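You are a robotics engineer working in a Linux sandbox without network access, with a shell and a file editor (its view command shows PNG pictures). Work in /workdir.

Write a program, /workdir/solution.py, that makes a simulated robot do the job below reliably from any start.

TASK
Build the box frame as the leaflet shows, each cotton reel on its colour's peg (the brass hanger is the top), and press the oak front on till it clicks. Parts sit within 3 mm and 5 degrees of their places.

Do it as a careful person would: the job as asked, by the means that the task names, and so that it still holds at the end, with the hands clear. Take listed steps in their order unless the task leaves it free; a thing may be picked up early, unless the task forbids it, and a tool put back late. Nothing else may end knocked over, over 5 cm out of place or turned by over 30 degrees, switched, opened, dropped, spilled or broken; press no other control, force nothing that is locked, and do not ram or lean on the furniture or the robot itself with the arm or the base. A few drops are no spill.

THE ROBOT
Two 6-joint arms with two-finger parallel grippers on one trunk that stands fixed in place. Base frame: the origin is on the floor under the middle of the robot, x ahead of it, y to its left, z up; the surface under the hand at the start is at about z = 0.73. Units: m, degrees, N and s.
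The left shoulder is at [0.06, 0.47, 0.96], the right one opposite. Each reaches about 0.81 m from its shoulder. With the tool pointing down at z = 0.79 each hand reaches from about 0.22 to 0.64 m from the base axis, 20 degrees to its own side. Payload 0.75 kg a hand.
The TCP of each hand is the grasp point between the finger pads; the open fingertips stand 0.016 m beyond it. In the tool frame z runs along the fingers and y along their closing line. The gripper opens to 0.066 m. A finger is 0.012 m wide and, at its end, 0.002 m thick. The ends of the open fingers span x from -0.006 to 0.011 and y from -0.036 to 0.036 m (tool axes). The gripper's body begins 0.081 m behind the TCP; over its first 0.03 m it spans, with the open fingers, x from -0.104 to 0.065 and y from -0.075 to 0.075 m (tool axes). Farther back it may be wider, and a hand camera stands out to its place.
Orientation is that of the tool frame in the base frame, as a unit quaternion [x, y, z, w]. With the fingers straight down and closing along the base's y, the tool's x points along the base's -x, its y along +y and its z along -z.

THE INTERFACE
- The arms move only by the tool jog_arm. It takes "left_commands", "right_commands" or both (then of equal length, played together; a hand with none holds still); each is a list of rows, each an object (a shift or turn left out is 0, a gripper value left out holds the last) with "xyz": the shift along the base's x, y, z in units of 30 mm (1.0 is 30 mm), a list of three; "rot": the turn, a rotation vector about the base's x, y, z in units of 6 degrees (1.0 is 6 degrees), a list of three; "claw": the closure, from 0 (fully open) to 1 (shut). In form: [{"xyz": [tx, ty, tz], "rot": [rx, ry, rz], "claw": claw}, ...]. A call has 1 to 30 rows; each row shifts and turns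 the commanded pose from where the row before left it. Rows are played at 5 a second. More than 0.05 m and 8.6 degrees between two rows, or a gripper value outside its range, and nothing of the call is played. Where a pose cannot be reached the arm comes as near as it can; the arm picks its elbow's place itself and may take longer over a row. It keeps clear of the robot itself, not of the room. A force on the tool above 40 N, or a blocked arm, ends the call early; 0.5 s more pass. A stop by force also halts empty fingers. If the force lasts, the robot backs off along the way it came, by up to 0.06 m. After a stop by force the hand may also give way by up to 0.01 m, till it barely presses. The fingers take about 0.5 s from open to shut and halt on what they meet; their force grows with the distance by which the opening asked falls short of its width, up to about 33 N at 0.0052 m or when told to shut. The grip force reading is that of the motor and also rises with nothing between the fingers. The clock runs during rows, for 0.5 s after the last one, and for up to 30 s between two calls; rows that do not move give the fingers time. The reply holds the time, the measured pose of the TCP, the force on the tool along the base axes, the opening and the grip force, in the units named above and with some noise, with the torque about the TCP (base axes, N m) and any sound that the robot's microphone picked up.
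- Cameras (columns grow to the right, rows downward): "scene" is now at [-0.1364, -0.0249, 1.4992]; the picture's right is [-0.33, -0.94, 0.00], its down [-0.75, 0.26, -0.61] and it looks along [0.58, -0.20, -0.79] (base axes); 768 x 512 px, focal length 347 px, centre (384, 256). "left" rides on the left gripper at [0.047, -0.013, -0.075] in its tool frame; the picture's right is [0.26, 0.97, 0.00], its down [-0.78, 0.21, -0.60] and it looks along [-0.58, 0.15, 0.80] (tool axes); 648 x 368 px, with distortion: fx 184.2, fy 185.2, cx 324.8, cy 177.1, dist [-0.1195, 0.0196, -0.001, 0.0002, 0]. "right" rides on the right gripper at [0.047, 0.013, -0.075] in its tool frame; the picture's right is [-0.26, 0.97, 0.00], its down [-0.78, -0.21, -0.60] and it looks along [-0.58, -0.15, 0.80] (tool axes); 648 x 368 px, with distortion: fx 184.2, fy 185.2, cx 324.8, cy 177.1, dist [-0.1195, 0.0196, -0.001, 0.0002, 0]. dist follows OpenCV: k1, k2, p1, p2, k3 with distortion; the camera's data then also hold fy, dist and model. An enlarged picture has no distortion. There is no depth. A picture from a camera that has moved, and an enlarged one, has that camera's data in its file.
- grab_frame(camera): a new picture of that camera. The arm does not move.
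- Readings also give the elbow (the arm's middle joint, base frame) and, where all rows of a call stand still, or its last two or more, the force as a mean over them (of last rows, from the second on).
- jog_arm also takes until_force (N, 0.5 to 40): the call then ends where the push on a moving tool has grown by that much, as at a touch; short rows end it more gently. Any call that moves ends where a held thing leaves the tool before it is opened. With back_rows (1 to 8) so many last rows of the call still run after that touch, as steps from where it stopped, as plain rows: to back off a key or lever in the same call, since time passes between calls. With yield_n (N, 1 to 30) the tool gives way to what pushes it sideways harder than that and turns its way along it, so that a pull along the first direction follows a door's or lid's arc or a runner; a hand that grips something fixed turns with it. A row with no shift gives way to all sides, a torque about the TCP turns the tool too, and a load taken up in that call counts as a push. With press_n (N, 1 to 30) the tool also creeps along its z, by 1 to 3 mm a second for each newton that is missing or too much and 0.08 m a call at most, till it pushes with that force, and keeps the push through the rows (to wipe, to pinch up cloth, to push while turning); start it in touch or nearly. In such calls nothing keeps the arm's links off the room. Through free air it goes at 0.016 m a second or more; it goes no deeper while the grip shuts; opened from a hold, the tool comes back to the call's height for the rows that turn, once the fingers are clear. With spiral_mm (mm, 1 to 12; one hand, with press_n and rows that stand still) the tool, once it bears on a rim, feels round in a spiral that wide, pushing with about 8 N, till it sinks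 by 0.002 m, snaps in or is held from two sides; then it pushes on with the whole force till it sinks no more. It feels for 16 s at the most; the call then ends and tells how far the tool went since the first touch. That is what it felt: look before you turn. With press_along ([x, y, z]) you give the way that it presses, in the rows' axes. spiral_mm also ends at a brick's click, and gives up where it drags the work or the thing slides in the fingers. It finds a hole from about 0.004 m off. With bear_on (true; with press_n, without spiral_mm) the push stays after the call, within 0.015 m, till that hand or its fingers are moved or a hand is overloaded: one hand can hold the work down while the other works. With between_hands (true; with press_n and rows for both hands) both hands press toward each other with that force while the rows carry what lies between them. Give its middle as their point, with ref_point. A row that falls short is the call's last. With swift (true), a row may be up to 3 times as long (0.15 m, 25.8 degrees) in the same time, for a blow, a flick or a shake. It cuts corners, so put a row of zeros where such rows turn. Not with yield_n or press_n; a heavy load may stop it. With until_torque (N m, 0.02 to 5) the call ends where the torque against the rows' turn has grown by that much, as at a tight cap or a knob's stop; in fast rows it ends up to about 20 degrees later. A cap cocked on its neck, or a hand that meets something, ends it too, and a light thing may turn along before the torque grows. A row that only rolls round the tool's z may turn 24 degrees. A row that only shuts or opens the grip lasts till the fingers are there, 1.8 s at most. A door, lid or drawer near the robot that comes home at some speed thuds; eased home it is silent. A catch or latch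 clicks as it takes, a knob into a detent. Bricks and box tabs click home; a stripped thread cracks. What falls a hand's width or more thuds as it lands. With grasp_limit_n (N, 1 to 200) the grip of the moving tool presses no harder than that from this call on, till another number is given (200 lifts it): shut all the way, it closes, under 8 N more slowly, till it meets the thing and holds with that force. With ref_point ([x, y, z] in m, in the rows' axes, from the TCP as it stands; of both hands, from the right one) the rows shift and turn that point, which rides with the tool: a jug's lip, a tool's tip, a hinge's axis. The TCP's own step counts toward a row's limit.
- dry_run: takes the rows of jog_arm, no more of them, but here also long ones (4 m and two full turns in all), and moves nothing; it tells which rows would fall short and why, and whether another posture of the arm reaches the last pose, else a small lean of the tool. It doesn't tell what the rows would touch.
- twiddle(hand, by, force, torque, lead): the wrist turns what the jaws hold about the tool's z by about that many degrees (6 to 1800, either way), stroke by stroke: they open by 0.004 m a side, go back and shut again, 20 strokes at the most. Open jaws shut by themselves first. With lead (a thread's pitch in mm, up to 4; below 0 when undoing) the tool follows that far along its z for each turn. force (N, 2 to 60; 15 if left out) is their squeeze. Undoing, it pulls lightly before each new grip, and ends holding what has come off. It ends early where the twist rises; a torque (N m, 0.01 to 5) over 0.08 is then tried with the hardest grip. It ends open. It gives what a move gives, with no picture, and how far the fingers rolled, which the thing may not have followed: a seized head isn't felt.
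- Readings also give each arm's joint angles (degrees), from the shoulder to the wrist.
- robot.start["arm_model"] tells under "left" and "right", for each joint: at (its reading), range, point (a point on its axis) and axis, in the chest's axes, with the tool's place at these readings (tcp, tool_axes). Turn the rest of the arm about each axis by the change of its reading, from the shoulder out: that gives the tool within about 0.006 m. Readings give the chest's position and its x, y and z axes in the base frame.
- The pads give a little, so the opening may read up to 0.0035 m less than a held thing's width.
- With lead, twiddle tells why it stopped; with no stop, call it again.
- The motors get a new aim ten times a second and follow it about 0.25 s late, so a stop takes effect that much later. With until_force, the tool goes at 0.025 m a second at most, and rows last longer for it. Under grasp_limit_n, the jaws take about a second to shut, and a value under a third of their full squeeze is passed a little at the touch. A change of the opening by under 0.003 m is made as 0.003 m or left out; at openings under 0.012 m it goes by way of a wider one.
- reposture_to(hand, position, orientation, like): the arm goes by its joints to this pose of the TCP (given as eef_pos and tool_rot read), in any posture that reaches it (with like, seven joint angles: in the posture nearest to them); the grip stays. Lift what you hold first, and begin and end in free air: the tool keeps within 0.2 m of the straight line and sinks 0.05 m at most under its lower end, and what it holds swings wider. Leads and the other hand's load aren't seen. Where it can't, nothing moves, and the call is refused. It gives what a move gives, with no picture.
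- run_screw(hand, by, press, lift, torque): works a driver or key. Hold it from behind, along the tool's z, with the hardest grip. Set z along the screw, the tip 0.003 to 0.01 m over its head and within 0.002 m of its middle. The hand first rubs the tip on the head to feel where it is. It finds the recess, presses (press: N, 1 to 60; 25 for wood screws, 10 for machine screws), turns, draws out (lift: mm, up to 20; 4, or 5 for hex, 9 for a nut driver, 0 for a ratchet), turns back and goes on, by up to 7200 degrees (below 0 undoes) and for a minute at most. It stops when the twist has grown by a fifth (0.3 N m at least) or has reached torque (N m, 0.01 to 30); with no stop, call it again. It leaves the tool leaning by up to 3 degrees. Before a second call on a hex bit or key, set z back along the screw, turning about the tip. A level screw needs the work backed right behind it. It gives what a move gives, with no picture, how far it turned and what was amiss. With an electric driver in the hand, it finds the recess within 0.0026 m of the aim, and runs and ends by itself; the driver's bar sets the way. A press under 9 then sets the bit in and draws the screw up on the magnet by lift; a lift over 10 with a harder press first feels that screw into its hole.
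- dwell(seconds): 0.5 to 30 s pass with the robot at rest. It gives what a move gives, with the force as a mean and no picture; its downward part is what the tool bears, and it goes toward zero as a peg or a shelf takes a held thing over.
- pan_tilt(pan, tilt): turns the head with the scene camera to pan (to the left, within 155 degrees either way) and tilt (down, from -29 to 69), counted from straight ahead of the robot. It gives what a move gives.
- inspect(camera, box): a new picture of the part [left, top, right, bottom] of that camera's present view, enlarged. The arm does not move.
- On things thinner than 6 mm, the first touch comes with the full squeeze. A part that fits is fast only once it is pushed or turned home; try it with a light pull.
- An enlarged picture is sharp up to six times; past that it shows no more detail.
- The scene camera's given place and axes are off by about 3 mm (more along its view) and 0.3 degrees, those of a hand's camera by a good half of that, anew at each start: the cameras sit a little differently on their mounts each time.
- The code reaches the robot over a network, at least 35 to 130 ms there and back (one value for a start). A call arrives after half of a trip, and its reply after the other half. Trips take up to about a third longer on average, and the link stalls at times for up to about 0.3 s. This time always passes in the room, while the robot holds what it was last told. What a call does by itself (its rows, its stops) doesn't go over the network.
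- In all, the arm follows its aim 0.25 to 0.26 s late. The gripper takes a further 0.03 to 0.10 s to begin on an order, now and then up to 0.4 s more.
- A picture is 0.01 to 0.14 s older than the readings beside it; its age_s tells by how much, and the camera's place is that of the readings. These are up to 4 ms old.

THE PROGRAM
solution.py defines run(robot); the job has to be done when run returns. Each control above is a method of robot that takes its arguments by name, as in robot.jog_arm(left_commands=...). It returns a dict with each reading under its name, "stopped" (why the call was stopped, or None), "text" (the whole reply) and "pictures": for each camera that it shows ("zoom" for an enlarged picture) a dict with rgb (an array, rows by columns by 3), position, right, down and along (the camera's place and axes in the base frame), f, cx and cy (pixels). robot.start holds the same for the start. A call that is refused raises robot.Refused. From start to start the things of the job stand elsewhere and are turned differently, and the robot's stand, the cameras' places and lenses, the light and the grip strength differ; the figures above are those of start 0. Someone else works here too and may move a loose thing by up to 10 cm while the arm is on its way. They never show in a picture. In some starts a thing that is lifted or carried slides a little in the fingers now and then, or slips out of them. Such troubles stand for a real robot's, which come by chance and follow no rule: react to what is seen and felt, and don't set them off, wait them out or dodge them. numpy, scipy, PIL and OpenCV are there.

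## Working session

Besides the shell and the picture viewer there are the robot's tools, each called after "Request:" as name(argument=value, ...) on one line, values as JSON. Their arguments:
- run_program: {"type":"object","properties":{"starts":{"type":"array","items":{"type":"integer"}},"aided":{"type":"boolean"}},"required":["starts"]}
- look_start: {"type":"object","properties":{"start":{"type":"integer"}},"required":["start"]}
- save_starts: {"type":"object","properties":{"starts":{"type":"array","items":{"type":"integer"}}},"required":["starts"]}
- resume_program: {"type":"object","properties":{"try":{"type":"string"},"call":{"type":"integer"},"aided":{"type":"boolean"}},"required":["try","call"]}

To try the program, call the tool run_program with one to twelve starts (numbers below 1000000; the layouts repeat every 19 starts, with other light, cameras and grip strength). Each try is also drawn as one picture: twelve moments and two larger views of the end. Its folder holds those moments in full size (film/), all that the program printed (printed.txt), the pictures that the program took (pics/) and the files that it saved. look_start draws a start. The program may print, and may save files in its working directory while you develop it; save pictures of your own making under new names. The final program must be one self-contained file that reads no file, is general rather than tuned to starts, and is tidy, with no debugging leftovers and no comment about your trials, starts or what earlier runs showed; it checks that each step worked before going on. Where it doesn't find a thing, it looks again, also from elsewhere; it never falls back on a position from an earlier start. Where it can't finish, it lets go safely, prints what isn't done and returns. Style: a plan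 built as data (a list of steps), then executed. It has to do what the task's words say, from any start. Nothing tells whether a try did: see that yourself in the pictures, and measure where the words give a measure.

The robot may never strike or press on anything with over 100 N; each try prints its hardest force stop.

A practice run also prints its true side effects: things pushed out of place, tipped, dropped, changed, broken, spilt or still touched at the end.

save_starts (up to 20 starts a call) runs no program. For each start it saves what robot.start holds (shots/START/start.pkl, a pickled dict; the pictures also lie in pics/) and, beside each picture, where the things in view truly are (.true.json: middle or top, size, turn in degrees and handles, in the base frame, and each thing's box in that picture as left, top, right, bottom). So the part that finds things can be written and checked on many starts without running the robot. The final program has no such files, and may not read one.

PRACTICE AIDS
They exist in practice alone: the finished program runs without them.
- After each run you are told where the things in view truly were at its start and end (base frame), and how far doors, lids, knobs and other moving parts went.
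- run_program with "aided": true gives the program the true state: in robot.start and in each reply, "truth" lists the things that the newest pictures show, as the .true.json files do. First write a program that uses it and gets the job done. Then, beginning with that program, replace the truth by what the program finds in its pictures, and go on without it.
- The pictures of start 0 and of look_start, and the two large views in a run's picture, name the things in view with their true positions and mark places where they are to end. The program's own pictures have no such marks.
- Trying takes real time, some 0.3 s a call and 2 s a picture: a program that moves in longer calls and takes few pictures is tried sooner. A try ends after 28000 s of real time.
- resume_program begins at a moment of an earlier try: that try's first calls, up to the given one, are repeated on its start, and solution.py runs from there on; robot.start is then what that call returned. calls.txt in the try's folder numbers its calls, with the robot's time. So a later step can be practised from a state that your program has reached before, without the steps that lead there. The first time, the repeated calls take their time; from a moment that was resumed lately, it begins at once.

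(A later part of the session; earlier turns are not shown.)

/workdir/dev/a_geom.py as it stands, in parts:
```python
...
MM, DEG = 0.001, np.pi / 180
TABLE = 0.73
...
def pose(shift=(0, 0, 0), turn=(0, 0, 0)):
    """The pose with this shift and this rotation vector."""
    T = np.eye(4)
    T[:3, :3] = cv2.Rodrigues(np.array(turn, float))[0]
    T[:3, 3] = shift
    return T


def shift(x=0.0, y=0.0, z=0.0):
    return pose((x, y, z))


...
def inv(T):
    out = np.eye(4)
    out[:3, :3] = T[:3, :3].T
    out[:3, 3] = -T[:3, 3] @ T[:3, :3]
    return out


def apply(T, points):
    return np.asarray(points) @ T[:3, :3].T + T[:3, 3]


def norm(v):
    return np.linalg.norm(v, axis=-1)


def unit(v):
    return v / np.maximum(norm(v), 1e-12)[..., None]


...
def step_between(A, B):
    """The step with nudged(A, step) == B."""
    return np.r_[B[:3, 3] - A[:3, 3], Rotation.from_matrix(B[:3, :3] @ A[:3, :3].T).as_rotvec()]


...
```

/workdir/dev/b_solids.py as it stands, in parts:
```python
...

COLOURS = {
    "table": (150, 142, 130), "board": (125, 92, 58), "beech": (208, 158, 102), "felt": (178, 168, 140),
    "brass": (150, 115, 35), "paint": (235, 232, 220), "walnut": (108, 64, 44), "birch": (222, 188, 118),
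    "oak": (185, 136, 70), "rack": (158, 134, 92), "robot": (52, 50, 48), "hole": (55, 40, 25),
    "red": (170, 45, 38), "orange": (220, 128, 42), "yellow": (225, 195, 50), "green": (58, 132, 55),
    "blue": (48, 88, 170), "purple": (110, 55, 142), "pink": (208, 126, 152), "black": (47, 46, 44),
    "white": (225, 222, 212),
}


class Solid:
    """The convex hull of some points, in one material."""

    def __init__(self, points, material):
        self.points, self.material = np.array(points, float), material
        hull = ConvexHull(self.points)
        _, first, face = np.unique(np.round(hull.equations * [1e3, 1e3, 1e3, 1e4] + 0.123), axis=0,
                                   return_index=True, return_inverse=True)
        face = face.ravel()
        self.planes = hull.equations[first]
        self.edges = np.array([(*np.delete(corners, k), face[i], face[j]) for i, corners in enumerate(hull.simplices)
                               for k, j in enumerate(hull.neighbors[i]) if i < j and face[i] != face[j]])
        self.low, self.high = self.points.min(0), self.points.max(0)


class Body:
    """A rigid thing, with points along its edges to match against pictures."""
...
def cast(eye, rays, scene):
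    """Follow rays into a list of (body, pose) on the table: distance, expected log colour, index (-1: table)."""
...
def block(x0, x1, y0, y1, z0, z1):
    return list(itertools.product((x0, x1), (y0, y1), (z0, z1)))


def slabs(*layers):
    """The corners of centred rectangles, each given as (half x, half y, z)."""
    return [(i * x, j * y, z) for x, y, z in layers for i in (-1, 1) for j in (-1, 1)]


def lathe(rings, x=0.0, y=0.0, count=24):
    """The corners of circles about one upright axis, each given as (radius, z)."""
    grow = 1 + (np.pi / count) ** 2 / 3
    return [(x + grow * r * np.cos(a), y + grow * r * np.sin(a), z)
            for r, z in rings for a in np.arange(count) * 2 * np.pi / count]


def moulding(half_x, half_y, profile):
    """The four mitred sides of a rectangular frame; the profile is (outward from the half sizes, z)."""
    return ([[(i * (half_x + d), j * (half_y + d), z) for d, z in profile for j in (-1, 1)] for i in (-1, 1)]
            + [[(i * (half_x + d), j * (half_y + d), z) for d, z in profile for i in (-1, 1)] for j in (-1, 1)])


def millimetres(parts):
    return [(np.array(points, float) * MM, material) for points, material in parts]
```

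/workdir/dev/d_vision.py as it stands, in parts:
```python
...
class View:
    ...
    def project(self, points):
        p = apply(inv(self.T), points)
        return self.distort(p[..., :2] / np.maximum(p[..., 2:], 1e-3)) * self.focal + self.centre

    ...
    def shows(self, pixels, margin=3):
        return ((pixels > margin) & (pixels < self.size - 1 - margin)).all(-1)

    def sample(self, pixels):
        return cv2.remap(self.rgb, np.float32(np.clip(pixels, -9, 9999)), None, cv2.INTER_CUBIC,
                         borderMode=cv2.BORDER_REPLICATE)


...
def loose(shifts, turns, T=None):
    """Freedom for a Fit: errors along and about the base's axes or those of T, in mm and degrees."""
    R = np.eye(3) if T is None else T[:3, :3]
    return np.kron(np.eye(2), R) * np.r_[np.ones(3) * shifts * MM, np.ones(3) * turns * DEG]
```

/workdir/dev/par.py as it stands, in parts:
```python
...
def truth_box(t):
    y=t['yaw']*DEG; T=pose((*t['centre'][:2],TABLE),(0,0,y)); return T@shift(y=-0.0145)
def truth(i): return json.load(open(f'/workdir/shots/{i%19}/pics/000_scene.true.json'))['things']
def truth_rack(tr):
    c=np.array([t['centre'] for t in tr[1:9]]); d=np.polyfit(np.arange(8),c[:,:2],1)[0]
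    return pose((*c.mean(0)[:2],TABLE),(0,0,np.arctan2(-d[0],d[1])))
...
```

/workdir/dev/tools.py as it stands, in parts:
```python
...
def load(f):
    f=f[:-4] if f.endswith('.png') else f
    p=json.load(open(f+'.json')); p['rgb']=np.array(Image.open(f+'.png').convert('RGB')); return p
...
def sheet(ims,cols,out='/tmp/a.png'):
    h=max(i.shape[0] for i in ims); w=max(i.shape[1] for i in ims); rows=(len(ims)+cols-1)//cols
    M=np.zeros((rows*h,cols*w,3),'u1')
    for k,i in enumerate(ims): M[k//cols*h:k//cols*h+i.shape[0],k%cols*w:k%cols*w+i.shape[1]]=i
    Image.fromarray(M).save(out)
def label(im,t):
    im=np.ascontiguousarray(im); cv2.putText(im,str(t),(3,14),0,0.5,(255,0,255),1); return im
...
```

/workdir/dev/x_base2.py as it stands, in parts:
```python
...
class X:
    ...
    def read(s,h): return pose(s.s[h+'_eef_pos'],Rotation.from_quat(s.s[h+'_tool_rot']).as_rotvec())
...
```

View /tmp/a.png

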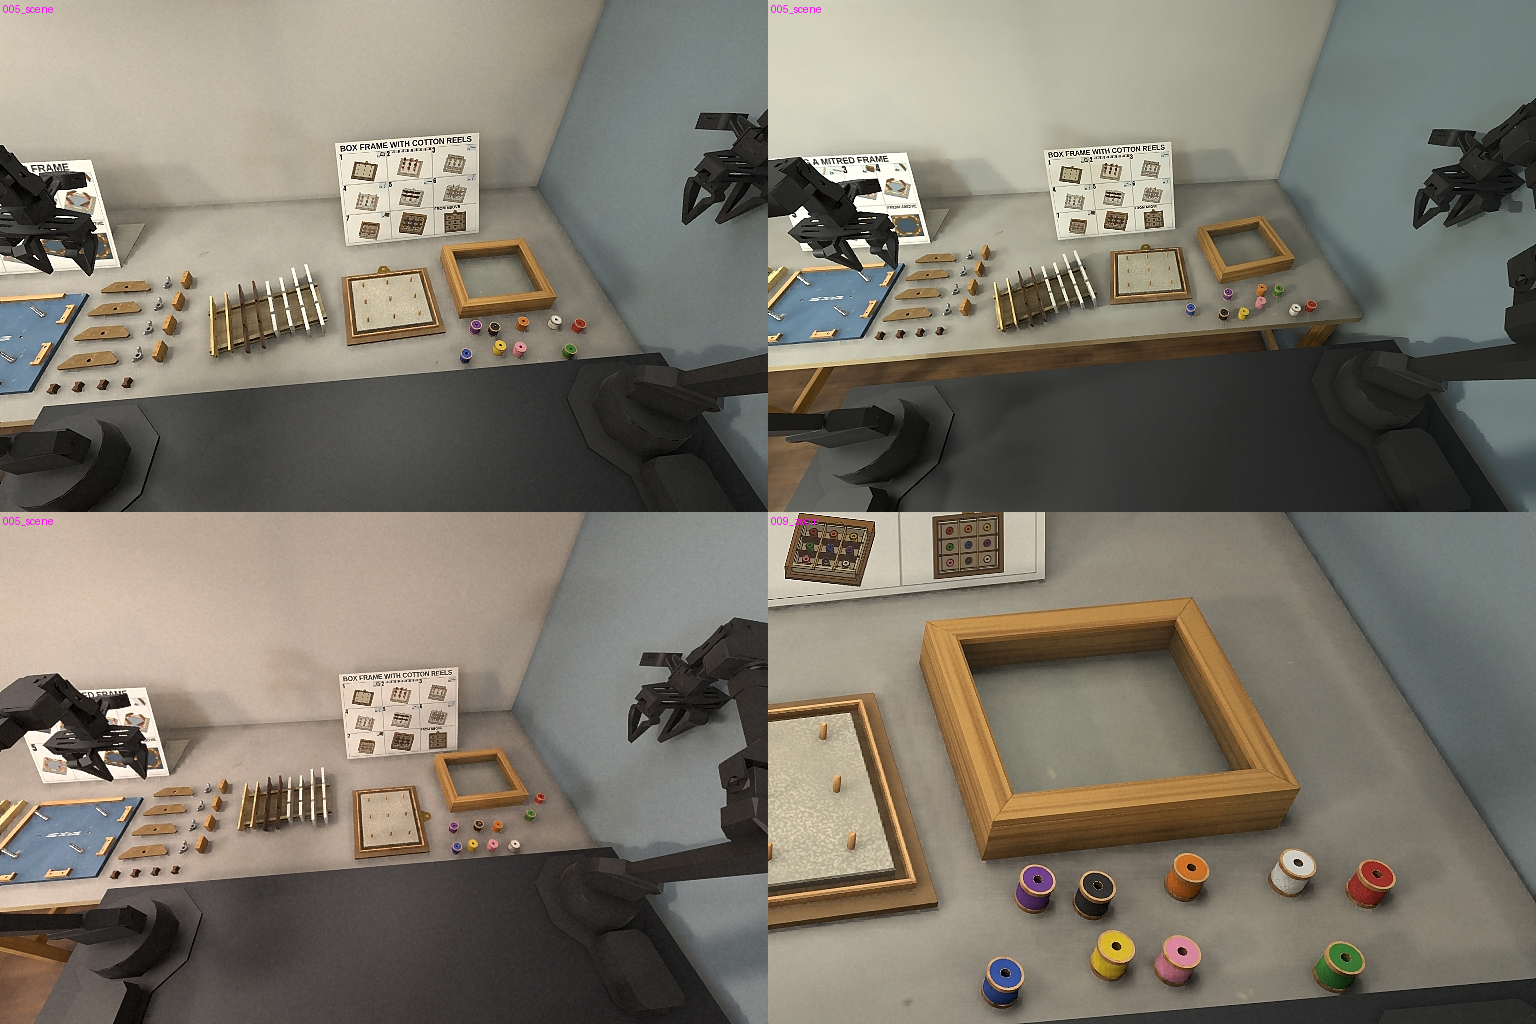

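```bash
cd /workdir; cat > dev/c_shapes.py <<'E'


# ---------------------------------------------------------------- the kit, its rack, the room and the hands (mm)

def back_shape():
    """The origin is under the middle of the board; x runs along it and y toward the hanger."""
    rim = moulding(100, 85, [(3.55, 8), (3.55, 16.2), (5.05, 17.2), (7.5, 17.2), (7.8, 16.6), (7.8, 8)])
    pegs = [lathe([(2.95, 18), (2.95, 33.8), (1.7, 36)], x, y, 16) for x in (-65, 0, 65) for y in (-55, 0, 55)]
    return millimetres([(slabs((122, 107, 0), (122, 107, 8)), "board"),
                        (slabs((94.5, 79.5, 8), (94.5, 79.5, 17), (93.5, 78.5, 18)), "felt"),
                        (lathe([(14, 0), (14, 1.2)], 0, 122.7, 16) + block(-22.3, 22.3, 106, 107, 0, 1.2), "brass")]
                       + [(points, "beech") for points in rim + pegs])


def strip_shape(material, thickness, middles, ends):
    """A strip along x about its centre, from the right halves of its middle pieces and its right end pieces."""
    outlines = [half + [(-x, z) for x, z in half] for half in middles]
    outlines += [[(side * x, z) for x, z in piece] for piece in ends for side in (-1, 1)]
    return millimetres([([(x, side * thickness / 2, z) for x, z in outline for side in (-1, 1)], material)
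                        for outline in outlines])


def lining_shape(end, notch):
    return strip_shape("paint", 8, [[(end, 7), (end, -20.6), (end - 1.5, -21)],
                                    [(notch - 2.8, 7), (notch - 2.8, 17.3), (notch - 4.2, 21)]],
                       [[(notch + 2.8, 7), (notch + 2.8, 17.3), (notch + 4.2, 21), (end, 21), (end, 7)]])


def long_divider_shape():
    return strip_shape("walnut", 5, [[(94.25, -0.2), (94.25, -13.2), (92.45, -16)],
                                     [(29.5, -0.2), (29.5, 13), (28.15, 16)]],
                       [[(35.5, -0.2), (35.5, 13), (36.85, 16), (94.25, 16), (94.25, -0.2)],
                        [(94.25, 16), (103, 16), (103, 3.4), (94.25, 3.4)]])


def short_divider_shape():
    return strip_shape("birch", 5, [[(79.25, 0.2), (79.25, 16)], [(24.5, 0.2), (24.5, -13), (23.15, -16)]],
                       [[(30.5, 0.2), (30.5, -13), (31.85, -16), (77.45, -16), (79.25, -13), (79.25, 0.2)],
                        [(79.25, 16), (88, 16), (88, 3.4), (79.25, 3.4)]])


def reel_shape(colour):
    return millimetres([(lathe([(13, -13.9), (13, -10)]), "beech"), (lathe([(13, 10), (13, 13.9)]), "beech"),
                        (lathe([(12.15, -10), (12.15, 10)]), colour),
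                        (lathe([(11.05, -13.95), (11.05, 13.95)]), colour),
                        (lathe([(3.75, -14), (3.75, 14)], count=12), "hole")])


def front_shape():
    walls = moulding(122, 107, [(0, 0), (0, 46.5), (-12, 46.5), (-12, 0)])
    rim = moulding(122, 107, [(0, 46.5), (0, 54), (-21.5, 54), (-24, 51.5), (-24, 46.5)])
    return millimetres([(points, "oak") for points in walls + rim])


RACK_SLOTS = (np.arange(8) - 3.5) * 36


def rack_shape():
    gaps = np.repeat([4.7, 3.2], 4)
    teeth = [block(x - 5.5, x + 5.5, a, b, 6, 15.5) for x in (-55, 55)
             for a, b in zip([-142, *(RACK_SLOTS + gaps)], [*(RACK_SLOTS - gaps), 140.5])]
    return millimetres([(points, "rack") for points in [block(-65, 65, -142, 140.5, 0, 6)] + teeth])


def leaflet_shape():
    """The origin is the middle of its foot; it leans back toward +x."""
    return millimetres([([(x + back, y, z) for x, z in ((0, 0), (150, 260)) for y in (-210, 210) for back in (0, 4)],
                         "paper")])


def moved(parts, T):
    return [(apply(T, points), material) for points, material in parts]


def finger_shape(width):
    """In the tool's frame, at this opening."""
    tip = [(x, y, 15.9) for x in (-2.06, 7.82) for y in (0, 1.76)]
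    root = [(-21.8, 5.4, -40), (24, 5.4, -40), (-21.8, 26, -40), (19, 26, -40)]
    return millimetres([([(x, side * (width / MM / 2 + y), z) for x, y, z in tip + root], "robot") for side in (-1, 1)])


def hand_shape(width):
    knuckle = [(x, y, z) for x, z in ((21, -33), (31, -48), (27, -66), (-20, -33), (-27, -66)) for y in (5, 30)]
    knuckles = [[(x, side * (width / MM / 2 + y), z) for x, y, z in knuckle] for side in (-1, 1)]
    blocks = [block(-30, 32, -78, 78, -115, -66), block(30, 65, -32, 32, -115, -78),
              block(-104, -30, -26, 26, -145, -82), block(-45, 45, -45, 45, -230, -115)]
    return finger_shape(width) + millimetres([(points, "robot") for points in knuckles + blocks])
E
cat > dev/e_finder.py <<'E'


# ---------------------------------------------------------------- finding bodies on the table by their colours

def tints(log_colours):
    """Colours as points whose distance tells how unlike they are, whatever the shade."""
    return np.log(np.exp(log_colours) + 25) @ (WEIGH_COLOUR * [2.6, 3.4, 4.0])


class Chart(View):
    """A view of the table around a point, its colours balanced on the table top."""

    def __init__(self, picture, T, middle):
        super().__init__(picture, T)
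        self.middle = np.array(middle, float)
        at = self.project(self.middle + grid(0.2, 0.3, 0.01))
        seen = np.log(np.maximum(self.sample(at[self.shows(at)][None])[0], 1))
        plain = np.median(seen, 0)
        plain = np.median(seen[np.argsort(norm((seen - plain) @ WEIGH_COLOUR))[:len(seen) // 3]], 0)
        self.tints = np.float32(tints(np.log(np.maximum(self.rgb, 1)) - plain + np.log(COLOURS["table"])))

    def swatch(self, body, T, others=(), most=120):
        """Points on and around the body, the tints expected there, and their weights."""
        at = self.project(apply(T, body.corners))
        low, size = at.min(0), np.ptp(at, axis=0)
        pitch = np.sqrt(size.prod()) / 40
        u, v = (np.arange(a - 7 * pitch, a + b + 7 * pitch, pitch) for a, b in zip(low, size))
        rays = self.rays(np.stack(np.meshgrid(u, v), -1).reshape(-1, 2))
        depth, colour, owner = cast(self.eye, rays, [(body, T)] + list(others))
        near = cv2.dilate(np.uint8(owner == 0).reshape(len(v), -1), np.ones((9, 9))).ravel() > 0
        depth = np.where(owner < 0, (TABLE - self.eye[2]) / rays[:, 2], depth)
        rng = np.random.default_rng(0)
        inside = rng.permutation(np.flatnonzero(owner == 0))[:most * 2 // 3]
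        around = rng.permutation(np.flatnonzero(near & (owner != 0)))[:most // 3]
        ids = np.r_[inside, around]
        weight = np.repeat([0.7 / max(len(inside), 1), 0.3 / max(len(around), 1)], [len(inside), len(around)])
        return self.eye + rays[ids] * depth[ids, None], np.float32(tints(colour[ids])), weight

    def likeness(self, swatch, offsets=np.zeros((1, 3))):
        """How well (0 to 1) the swatch suits the picture when it is shifted by each offset."""
        points, expected, weight = swatch
        p = np.float32(apply(inv(self.T), points))[None] + np.float32(offsets @ self.T[:3, :3])[:, None]
        at = p[..., :2] / p[..., 2:] * np.float32(self.focal) + np.float32(self.centre)
        miss = cv2.remap(self.tints, at, None, cv2.INTER_NEAREST) - expected
        return 1 / (1 + np.einsum("gnc,gnc->gn", miss, miss) ** 2) @ weight

    def candidates(self, body, rests, half_x, half_y, count=2):
        """The likeliest (likeness, pose) near the chart's middle; rests are the ways it may lie at the origin."""
        size = norm(body.high - body.low)
        offsets = grid(half_x, half_y, np.clip(size / 40, 3 * MM, 12 * MM))
        poses = [shift(*self.middle[:2]) @ rest for rest in rests]
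        scores = np.array([self.likeness(self.swatch(body, T), offsets) for T in poses])
        found = []
        for _ in range(count):
            k, g = np.unravel_index(scores.argmax(), scores.shape)
            found.append((scores[k, g], shift(*offsets[g]) @ poses[k]))
            scores[:, norm(offsets - offsets[g]) < 0.02] = 0
        return found


def grid(half_x, half_y, pitch):
    x, y = np.meshgrid(np.arange(-half_x, half_x + 1e-6, pitch), np.arange(-half_y, half_y + 1e-6, pitch))
    return np.column_stack([x.ravel(), y.ravel(), np.zeros(x.size)])
E
python3 - <<'E'
s=open('/workdir/dev/b_solids.py').read()
s=s.replace('''    "white": (225, 222, 212),''','''    "white": (225, 222, 212), "paper": (225, 220, 208), "wall": (98, 112, 118),''')
open('/workdir/dev/b_solids.py','w').write(s)
E
cat > /tmp/t.py <<'E'
exec(open('/workdir/dev/tools.py').read())
# measure balanced material colours at true poses
import collections
STR=[lining_shape(103,32.5)]*2+[lining_shape(79.5,27.5)]*2+[long_divider_shape()]*2+[short_divider_shape()]*2
RACK=Body(rack_shape()+[p for k,s in enumerate(STR) for p in moved(s,shift(0,RACK_SLOTS[k]*MM,(27 if k<4 else 22)*MM))]); BACK=Body(back_shape())
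names='red orange yellow green blue purple pink black white'.split(); REEL={c:Body(reel_shape(c)) for c in names}
acc=collections.defaultdict(list); logc={m:np.log(c) for m,c in COLOURS.items()}
for i in (3,5,18):
    tr=truth(i)
    for f,items in (('007',[(BACK,truth_box(tr[0]))]),('008',[(RACK,truth_rack(tr))]),('009',[(REEL[c],shift(*t['centre'])) for c,t in zip(names,tr[9:])])):
        p=load(f'runs/006_start{i}/pics/{f}_zoom'); v=Chart(p,None,items[0][1][:3,3])
        for B,T in items:
            ft=Fit(v,B,T,loose([3,3,0],[0,0,1]))
            pts,ex,w=v.swatch(B,ft.T,most=3000); print(i,f,round(ft.match,2),v.likeness((pts,ex,w)),end='; ')
            d,col,ow=cast(v.eye,unit(pts-v.eye),[(B,ft.T)]); at=v.project(pts); ok=v.shows(at)
            t=cv2.remap(v.tints,np.float32(at)[None],None,0)[0]; lc=np.log(np.maximum(np.exp(t@np.linalg.inv(WEIGH_COLOUR*[2.6,3.4,4]))-25,1))
            for m,c in logc.items():
                k=(np.ptp(col-c,axis=1)<1e-6)&ok
                if k.sum()>3: acc[m].append(np.exp(np.median(lc[k]-col[k],0)+c).round())
    print()
for m,a in acc.items(): print(m,COLOURS[m],np.median(a,0),np.array(a)[:3].astype(int).tolist())
E
python3 /tmp/t.py
```

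```text
3 007 0.82 [0.9]; 3 008 0.65 [0.57]; 3 009 0.93 [0.61]; 3 009 0.75 [0.64]; 3 009 0.74 [0.61]; 3 009 0.82 [0.59]; 3 009 0.9 [0.54]; 3 009 0.83 [0.52]; 3 009 0.76 [0.6]; 
5 007 0.81 [0.89]; 5 008 0.75 [0.62]; 5 009 0.94 [0.68]; 5 009 0.78 [0.72]; 5 009 0.69 [0.66]; 5 009 0.88 [0.63]; 5 009 0.96 [0.54]; 5 009 0.82 [0.52]; 5 009 0.95 [0.69]; 
18 007 0.66 [0.86]; 18 008 0.57 [0.57]; 18 009 0.93 [0.64]; 18 009 0.78 [0.73]; 18 009 0.73 [0.64]; 18 009 0.89 [0.65]; 18 009 0.92 [0.53]; 18 009 0.86 [0.54]; 18 009 0.92 [0.65]; 
table (150, 142, 130) [144. 132. 120.] [[146, 138, 127], [148, 140, 127], [113, 104, 93]]
board (125, 92, 58) [110.  83.  57.] [[113, 89, 59], [110, 83, 57], [105, 81, 55]]
beech (208, 158, 102) [222.5 172.  113. ] [[211, 157, 102], [222, 155, 110], [250, 179, 114]]
felt (178, 168, 140) [171. 161. 140.] [[182, 172, 148], [170, 159, 139], [171, 161, 140]]
brass (150, 115, 35) [125.  93.  27.] [[141, 104, 30], [125, 93, 27], [124, 91, 25]]
paint (235, 232, 220) [206. 200. 186.] [[230, 222, 207], [206, 200, 186], [189, 182, 171]]
walnut (108, 64, 44) [90. 64. 45.] [[90, 64, 45], [92, 67, 45], [83, 62, 42]]
birch (222, 188, 118) [163. 125.  72.] [[191, 161, 100], [163, 125, 72], [159, 120, 69]]
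rack (158, 134, 92) [84. 70. 50.] [[83, 70, 49], [96, 81, 58], [84, 70, 50]]
hole (55, 40, 25) [93. 59. 45.] [[106, 59, 38], [112, 66, 31], [90, 67, 25]]
red (170, 45, 38) [189.  60.  50.] [[189, 60, 50], [188, 60, 50], [214, 79, 65]]
orange (220, 128, 42) [247. 134.  49.] [[255, 139, 55], [243, 134, 49], [247, 133, 47]]
yellow (225, 195, 50) [267. 227.  59.] [[267, 227, 60], [264, 220, 59], [274, 227, 59]]
green (58, 132, 55) [ 82. 148.  68.] [[93, 148, 68], [73, 142, 63], [82, 150, 68]]
blue (48, 88, 170) [ 72. 100. 190.] [[75, 106, 205], [70, 100, 183], [72, 100, 190]]
purple (110, 55, 142) [138.  83. 170.] [[137, 83, 170], [138, 81, 166], [145, 85, 177]]
pink (208, 126, 152) [269. 167. 194.] [[269, 167, 194], [265, 164, 192], [277, 169, 199]]
```

```bash
cd /workdir; cat >> dev/tools.py <<'E'
def untint(t): return np.clip(np.exp(t@np.linalg.inv(WEIGH_COLOUR*[2.6,3.4,4]))-25,0,255).astype('u1')
def render(view,scene,step=1):
    u,v=np.meshgrid(np.arange(0,view.size[0],step),np.arange(0,view.size[1],step))
    return np.clip(np.exp(cast(view.eye,view.rays(np.stack([u,v],-1).reshape(-1,2)),scene)[1]),0,255).astype('u1').reshape(*u.shape,3)
E
cat > /tmp/t2.py <<'E'
exec(open('/workdir/dev/tools.py').read())
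ims=[]
for i in range(20):
    p=load(f'shots/{i}/pics/000_scene'); v=Chart(p,None,[0.42,-0.3,TABLE])
    x,y=np.meshgrid(np.arange(0.8,0.18,-0.003),np.arange(0.5,-0.76,-0.003),indexing='ij')
    at=v.project(np.stack([x,y,0*x+TABLE],-1))
    ims.append(label(cv2.remap(untint(v.tints),np.float32(at),None,1),i))
sheet(ims,4)
E
python3 /tmp/t2.py
```

```text
(no output)
```

View /tmp/a.png

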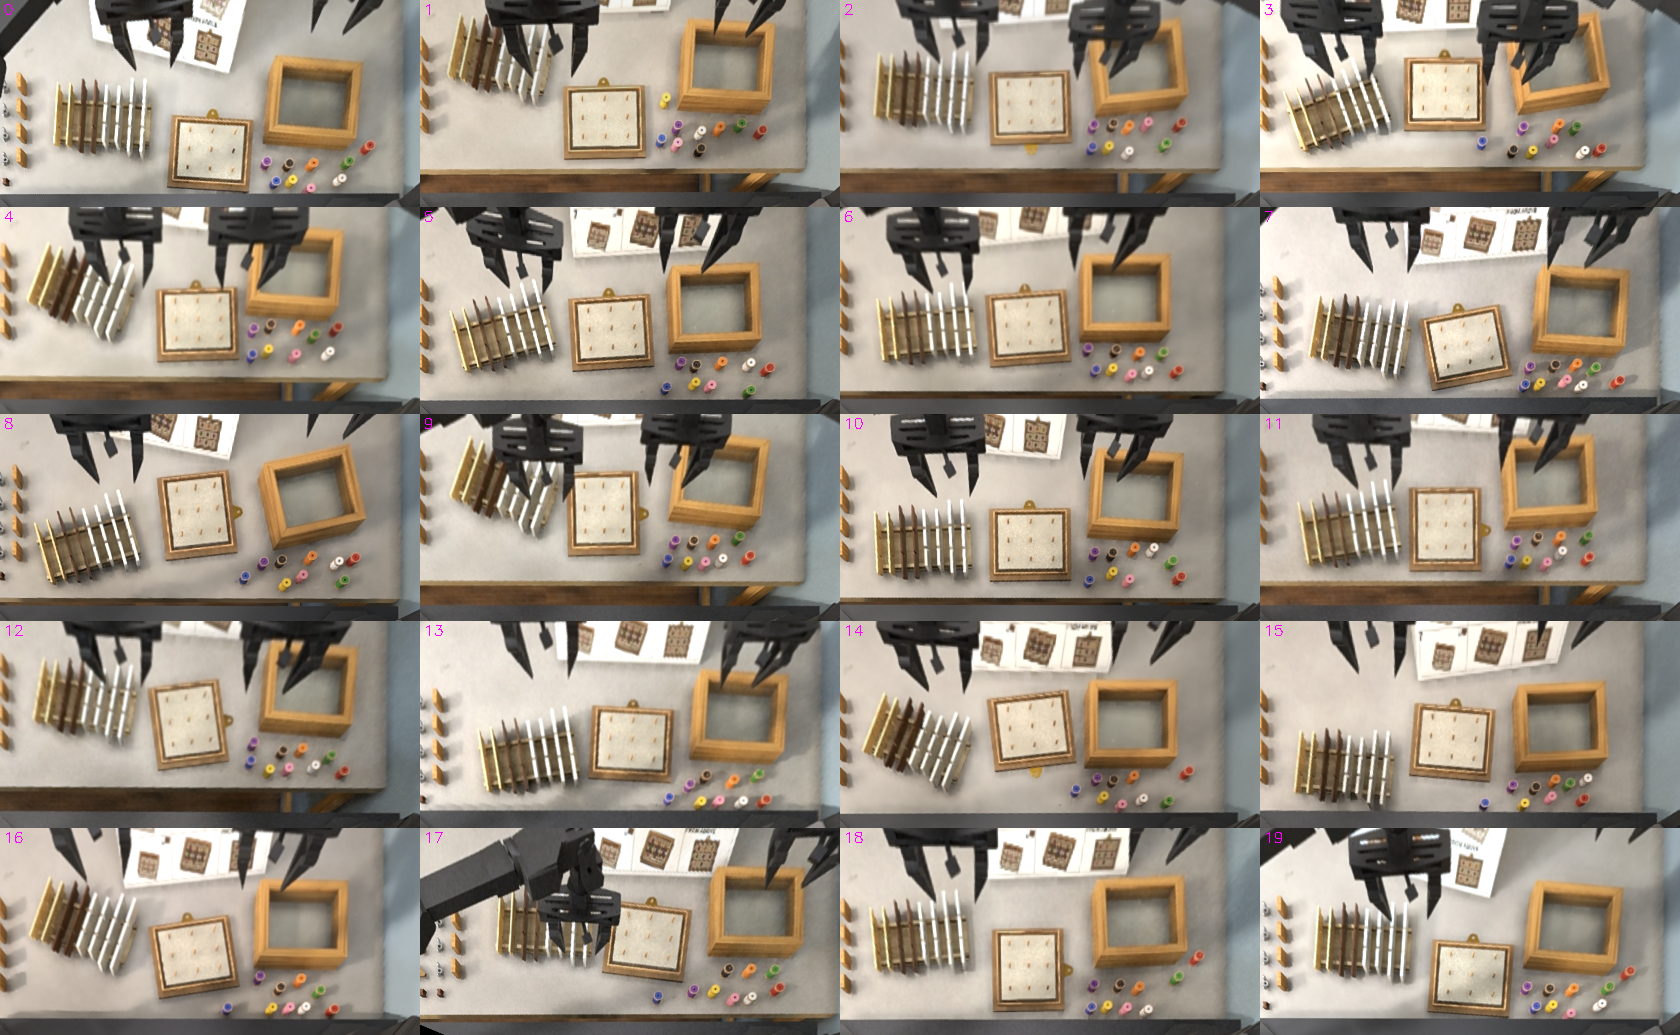

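```bash
cd /workdir; python3 - <<'E'
s=open('dev/b_solids.py').read()
a=s.index('COLOURS = {'); b=s.index('class Solid')
s=s[:a]+'''COLOURS = {
    "table": (150, 142, 130), "wall": (88, 102, 108), "paper": (215, 210, 198), "robot": (52, 50, 48),
    "board": (120, 89, 57), "beech": (208, 158, 102), "felt": (176, 166, 142), "brass": (140, 106, 32),
    "paint": (230, 226, 212), "walnut": (100, 64, 44), "birch": (205, 168, 102), "oak": (185, 136, 70),
    "rack": (125, 105, 73), "hole": (55, 40, 25), "red": (172, 50, 42), "orange": (222, 124, 44),
    "yellow": (232, 198, 52), "green": (66, 132, 58), "blue": (58, 89, 170), "purple": (118, 67, 148),
    "pink": (228, 140, 166), "black": (47, 46, 44), "white": (225, 222, 212),
}


'''+s[b:]
open('dev/b_solids.py','w').write(s)
for f in ('dev/e_finder.py','dev/tools.py'):
    s=open(f).read().replace('[2.6, 3.4, 4.0]','[2.2, 3.4, 3.4]').replace('[2.6,3.4,4]','[2.2,3.4,3.4]'); open(f,'w').write(s)
E
cat > /tmp/t.py <<'E'
exec(open('/workdir/dev/tools.py').read())
STR=[lining_shape(103,32.5)]*2+[lining_shape(79.5,27.5)]*2+[long_divider_shape()]*2+[short_divider_shape()]*2
RACK=Body(rack_shape()+[p for k,s in enumerate(STR) for p in moved(s,shift(0,RACK_SLOTS[k]*MM,(27 if k<4 else 22)*MM))]); BACK=Body(back_shape()); FRONT=Body(front_shape()); LEAF=Body(leaflet_shape())
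names='red orange yellow green blue purple pink black white'.split(); REEL={c:Body(reel_shape(c)) for c in names}
Y=lambda a,b,s=8:[pose((0,0,TABLE),(0,0,y*DEG)) for y in range(a,b,s)]
for i in range(19):
    tr=truth(i); p=load(f'shots/{i}/pics/000_scene'); t0=time.time()
    def rep(v,B,rests,T,hx=0.25,hy=0.25):
        c=v.candidates(B,rests,hx,hy); e=step_between(T,c[0][1])*U if T is not None else None
        return f'{c[0][0]*100:.0f}/{c[1][0]*100:.0f}'+('' if e is None or (norm(e[:2])<12 and abs(e[5])<6) else f'({norm(e[:2]):.0f},{e[5]:.0f})')
    vs=[Chart(p,None,[0.44,y,TABLE]) for y in (-0.4,-0.1,0.2)]
    print(i,'box',rep(vs[1],BACK,Y(0,360),truth_box(tr[0])),'rack',rep(vs[2],RACK,Y(0,360,6),truth_rack(tr)),'front',rep(vs[0],FRONT,Y(0,180),None),'reels',*[rep(vs[0],REEL[c],[shift(z=0.744)],shift(*tr[9+k]['centre']) if k<7 else None) for k,c in enumerate(names)],round(time.time()-t0,1))
E
python3 /tmp/t.py
```

```text
0 box 85/75 rack 77/75(115,99) front 82/71 reels 46/39 61/40 54/39 42/38 40/38 43/38 51/49 53/52 74/74 3.9
1 box 88/82 rack 75/74(139,-72) front 76/68 reels 53/38 61/41 44/38 45/38 39/37 44/37 60/43 53/53 73/73 3.8
2 box 88/78(13,-4) rack 78/75(13,-1) front 61/59 reels 45/37 49/39 49/37 42/37 37/37(78,0) 41/37 65/49 62/57 76/76 3.7
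3 box 83/78(19,-6) rack 73/71 front 57/53 reels 56/38 60/39 60/37 49/38 43/36 49/36 71/47 62/60 81/80 3.7
4 box 84/77(1,-176) rack 75/74(93,-76) front 68/59 reels 47/37 49/42 46/37 43/37 37/35(95,0) 42/37 73/50 59/59 78/78 3.7
5 box 89/79(5,-177) rack 77/75(27,-3) front 78/61 reels 55/40 65/41 60/41 48/39 46/41(21,0) 46/39 68/42 60/59 77/77 3.7
6 box 88/80(1,-178) rack 77/75 front 75/60 reels 47/40 51/43 50/40 41/39 39/39(136,0) 39/39(148,0) 64/41 57/52 73/72 3.7
7 box 86/78 rack 71/71(114,136) front 78/67 reels 44/38 55/38 48/38 41/38 38/37(101,0) 43/38 55/51 59/58 77/77 3.7
8 box 93/81(6,-179) rack 79/74 front 80/68 reels 52/42 58/41 56/41 53/40 44/38 51/39 65/44 56/56 76/75 3.7
9 box 82/73 rack 76/75(155,-59) front 67/61 reels 51/39 65/38 55/38 43/36 36/35 47/40 74/47 64/62 81/80 3.6
10 box 87/77 rack 72/71(394,-93) front 75/63 reels 52/37 58/39 55/37 44/36 41/40 47/36 69/43 64/56 78/78 3.6
11 box 86/80(5,180) rack 77/76 front 73/59 reels 46/38 55/38 46/38 46/38 38/37(103,0) 43/38 71/48 54/51 76/76 3.7
12 box 90/80(6,-180) rack 77/75 front 65/62 reels 41/40(187,0) 53/42 49/41 41/39(140,0) 41/39(98,0) 41/39(89,0) 64/45 57/56 72/72 3.7
13 box 88/79 rack 76/75(135,99) front 78/67 reels 40/36 49/37 46/36 38/36 39/36 39/36 65/52 58/57 80/80 3.8
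14 box 93/79 rack 76/74(163,153) front 82/65 reels 43/34 51/35 44/33 42/35 36/35(21,0) 33/33(224,0) 59/44 59/59 77/77 3.8
15 box 90/82(8,6) rack 75/75(252,168) front 78/64 reels 47/38 44/38 40/38 38/37(107,0) 38/36(150,0) 39/38 61/47 51/51 72/72 3.7
16 box 88/81(7,177) rack 77/76(100,-47) front 80/70 reels 42/40 56/40 44/40 43/40 40/36(160,0) 41/40 61/43 59/56 77/77 3.8
17 box 84/78(4,-175) rack 73/72(117,-75) front 77/65 reels 51/38 54/42 53/38 46/38 40/39 52/39 69/50 51/51 76/75 3.7
18 box 85/81(6,179) rack 77/77 front 82/65 reels 40/37 53/39 42/37 40/37 37/36(106,0) 38/37 61/43 52/51 74/73 3.8
```

```bash
cd /workdir; python3 - <<'E'
s=open('dev/e_finder.py').read()
a=s.index('        miss = cv2.remap'); b=s.index('    def candidates')
s=s[:a]+'''        seen = cv2.remap(self.tints, at, None, cv2.INTER_NEAREST).transpose(0, 2, 1)
        seen, expected = seen - (seen @ weight)[..., None], (expected - weight @ expected).T
        return 2 * ((seen * expected) @ weight).sum(1) / (((seen ** 2 + expected ** 2) @ weight).sum(1) + 1e-3)

'''+s[b:]
s=s.replace('How well (0 to 1)','How well (1 at best)').replace("np.float32(tints(colour[ids])), weight","np.float32(tints(colour[ids])), np.float32(weight)")
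open('dev/e_finder.py','w').write(s)
E
python3 /tmp/t.py
```

```text
0 box 75/51 rack 70/67 front 82/61 reels 65/48 75/70 74/63 55/35 46/24 54/40 53/40(144,0) 48/38 43/29 4.1
1 box 77/53 rack 57/57(122,-48) front 70/51 reels 71/49 75/61 66/63 65/33 51/35 55/44 52/46(48,0) 63/43 33/27 3.9
2 box 79/50(13,-4) rack 74/68(15,-1) front 50/47 reels 65/41 68/66 69/57 56/34 45/24 46/42 46/45(167,0) 38/37 30/19 4.1
3 box 68/47 rack 72/61 front 43/41 reels 76/55 82/78 83/68 71/39 60/31 60/47 60/54 65/43 45/35 4.0
4 box 78/48 rack 69/67(26,-4) front 51/44 reels 68/42 69/63 65/58 60/32 43/25 48/40 56/49 40/32 29/25 4.0
5 box 77/50 rack 64/62(19,-3) front 79/52 reels 75/53 81/74 78/69 67/34 51/33 61/41 59/58 56/43 45/30 4.0
6 box 74/54 rack 66/57 front 75/51 reels 67/43 65/62 64/54 50/31 32/21 39/34 48/40 34/32 29/26 4.1
7 box 76/48 rack 72/63 front 79/59 reels 69/46 73/70 73/61 59/32 50/28 54/40 52/45(120,0) 48/38 37/27 4.0
8 box 87/58(6,-179) rack 77/69 front 83/60 reels 64/50 77/71 76/65 66/32 52/30 57/43 58/51 52/40 41/25 4.0
9 box 76/52 rack 61/59(36,-23) front 50/40 reels 78/52 82/74 78/70 66/38 52/28 55/43 61/52 43/42 44/26 4.1
10 box 72/46 rack 66/58 front 69/55 reels 72/49 75/72 76/62 64/34 49/30 55/41 60/53 54/46 35/27 4.1
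11 box 72/59 rack 71/61 front 60/48 reels 70/47 73/70 73/61 64/35 47/25 51/42 57/49 42/33 36/28 4.2
12 box 87/55(6,-180) rack 66/62 front 56/42 reels 59/42 63/59 60/52 51/30 33/18 36/33 43/37 43/37 24/24 4.1
13 box 77/52 rack 69/63 front 81/59 reels 65/45 73/68 72/62 57/33 48/25 54/45 55/54 37/35 43/31 4.1
14 box 90/53 rack 76/69(15,-3) front 84/59 reels 65/46 70/65 67/57 57/30 40/24 46/38 49/48(110,0) 40/35 33/24 4.1
15 box 79/53 rack 64/63(18,-0) front 79/53 reels 66/42 63/58 58/51 51/29 28/19 41/30 41/40 49/37 25/23 3.9
16 box 72/51(13,1) rack 76/67 front 80/59 reels 64/47 73/64 69/62 58/31 40/26 47/38 48/48 41/33 36/28 4.0
17 box 68/57 rack 54/51(92,-75) front 81/53 reels 68/43 72/71 75/60 61/33 53/29 60/44 58/57(121,0) 46/40 43/31 4.1
18 box 77/50 rack 73/62 front 83/60 reels 61/43 66/59 60/55 53/28 29/17 38/30 43/37 35/27 31/25 4.1
```

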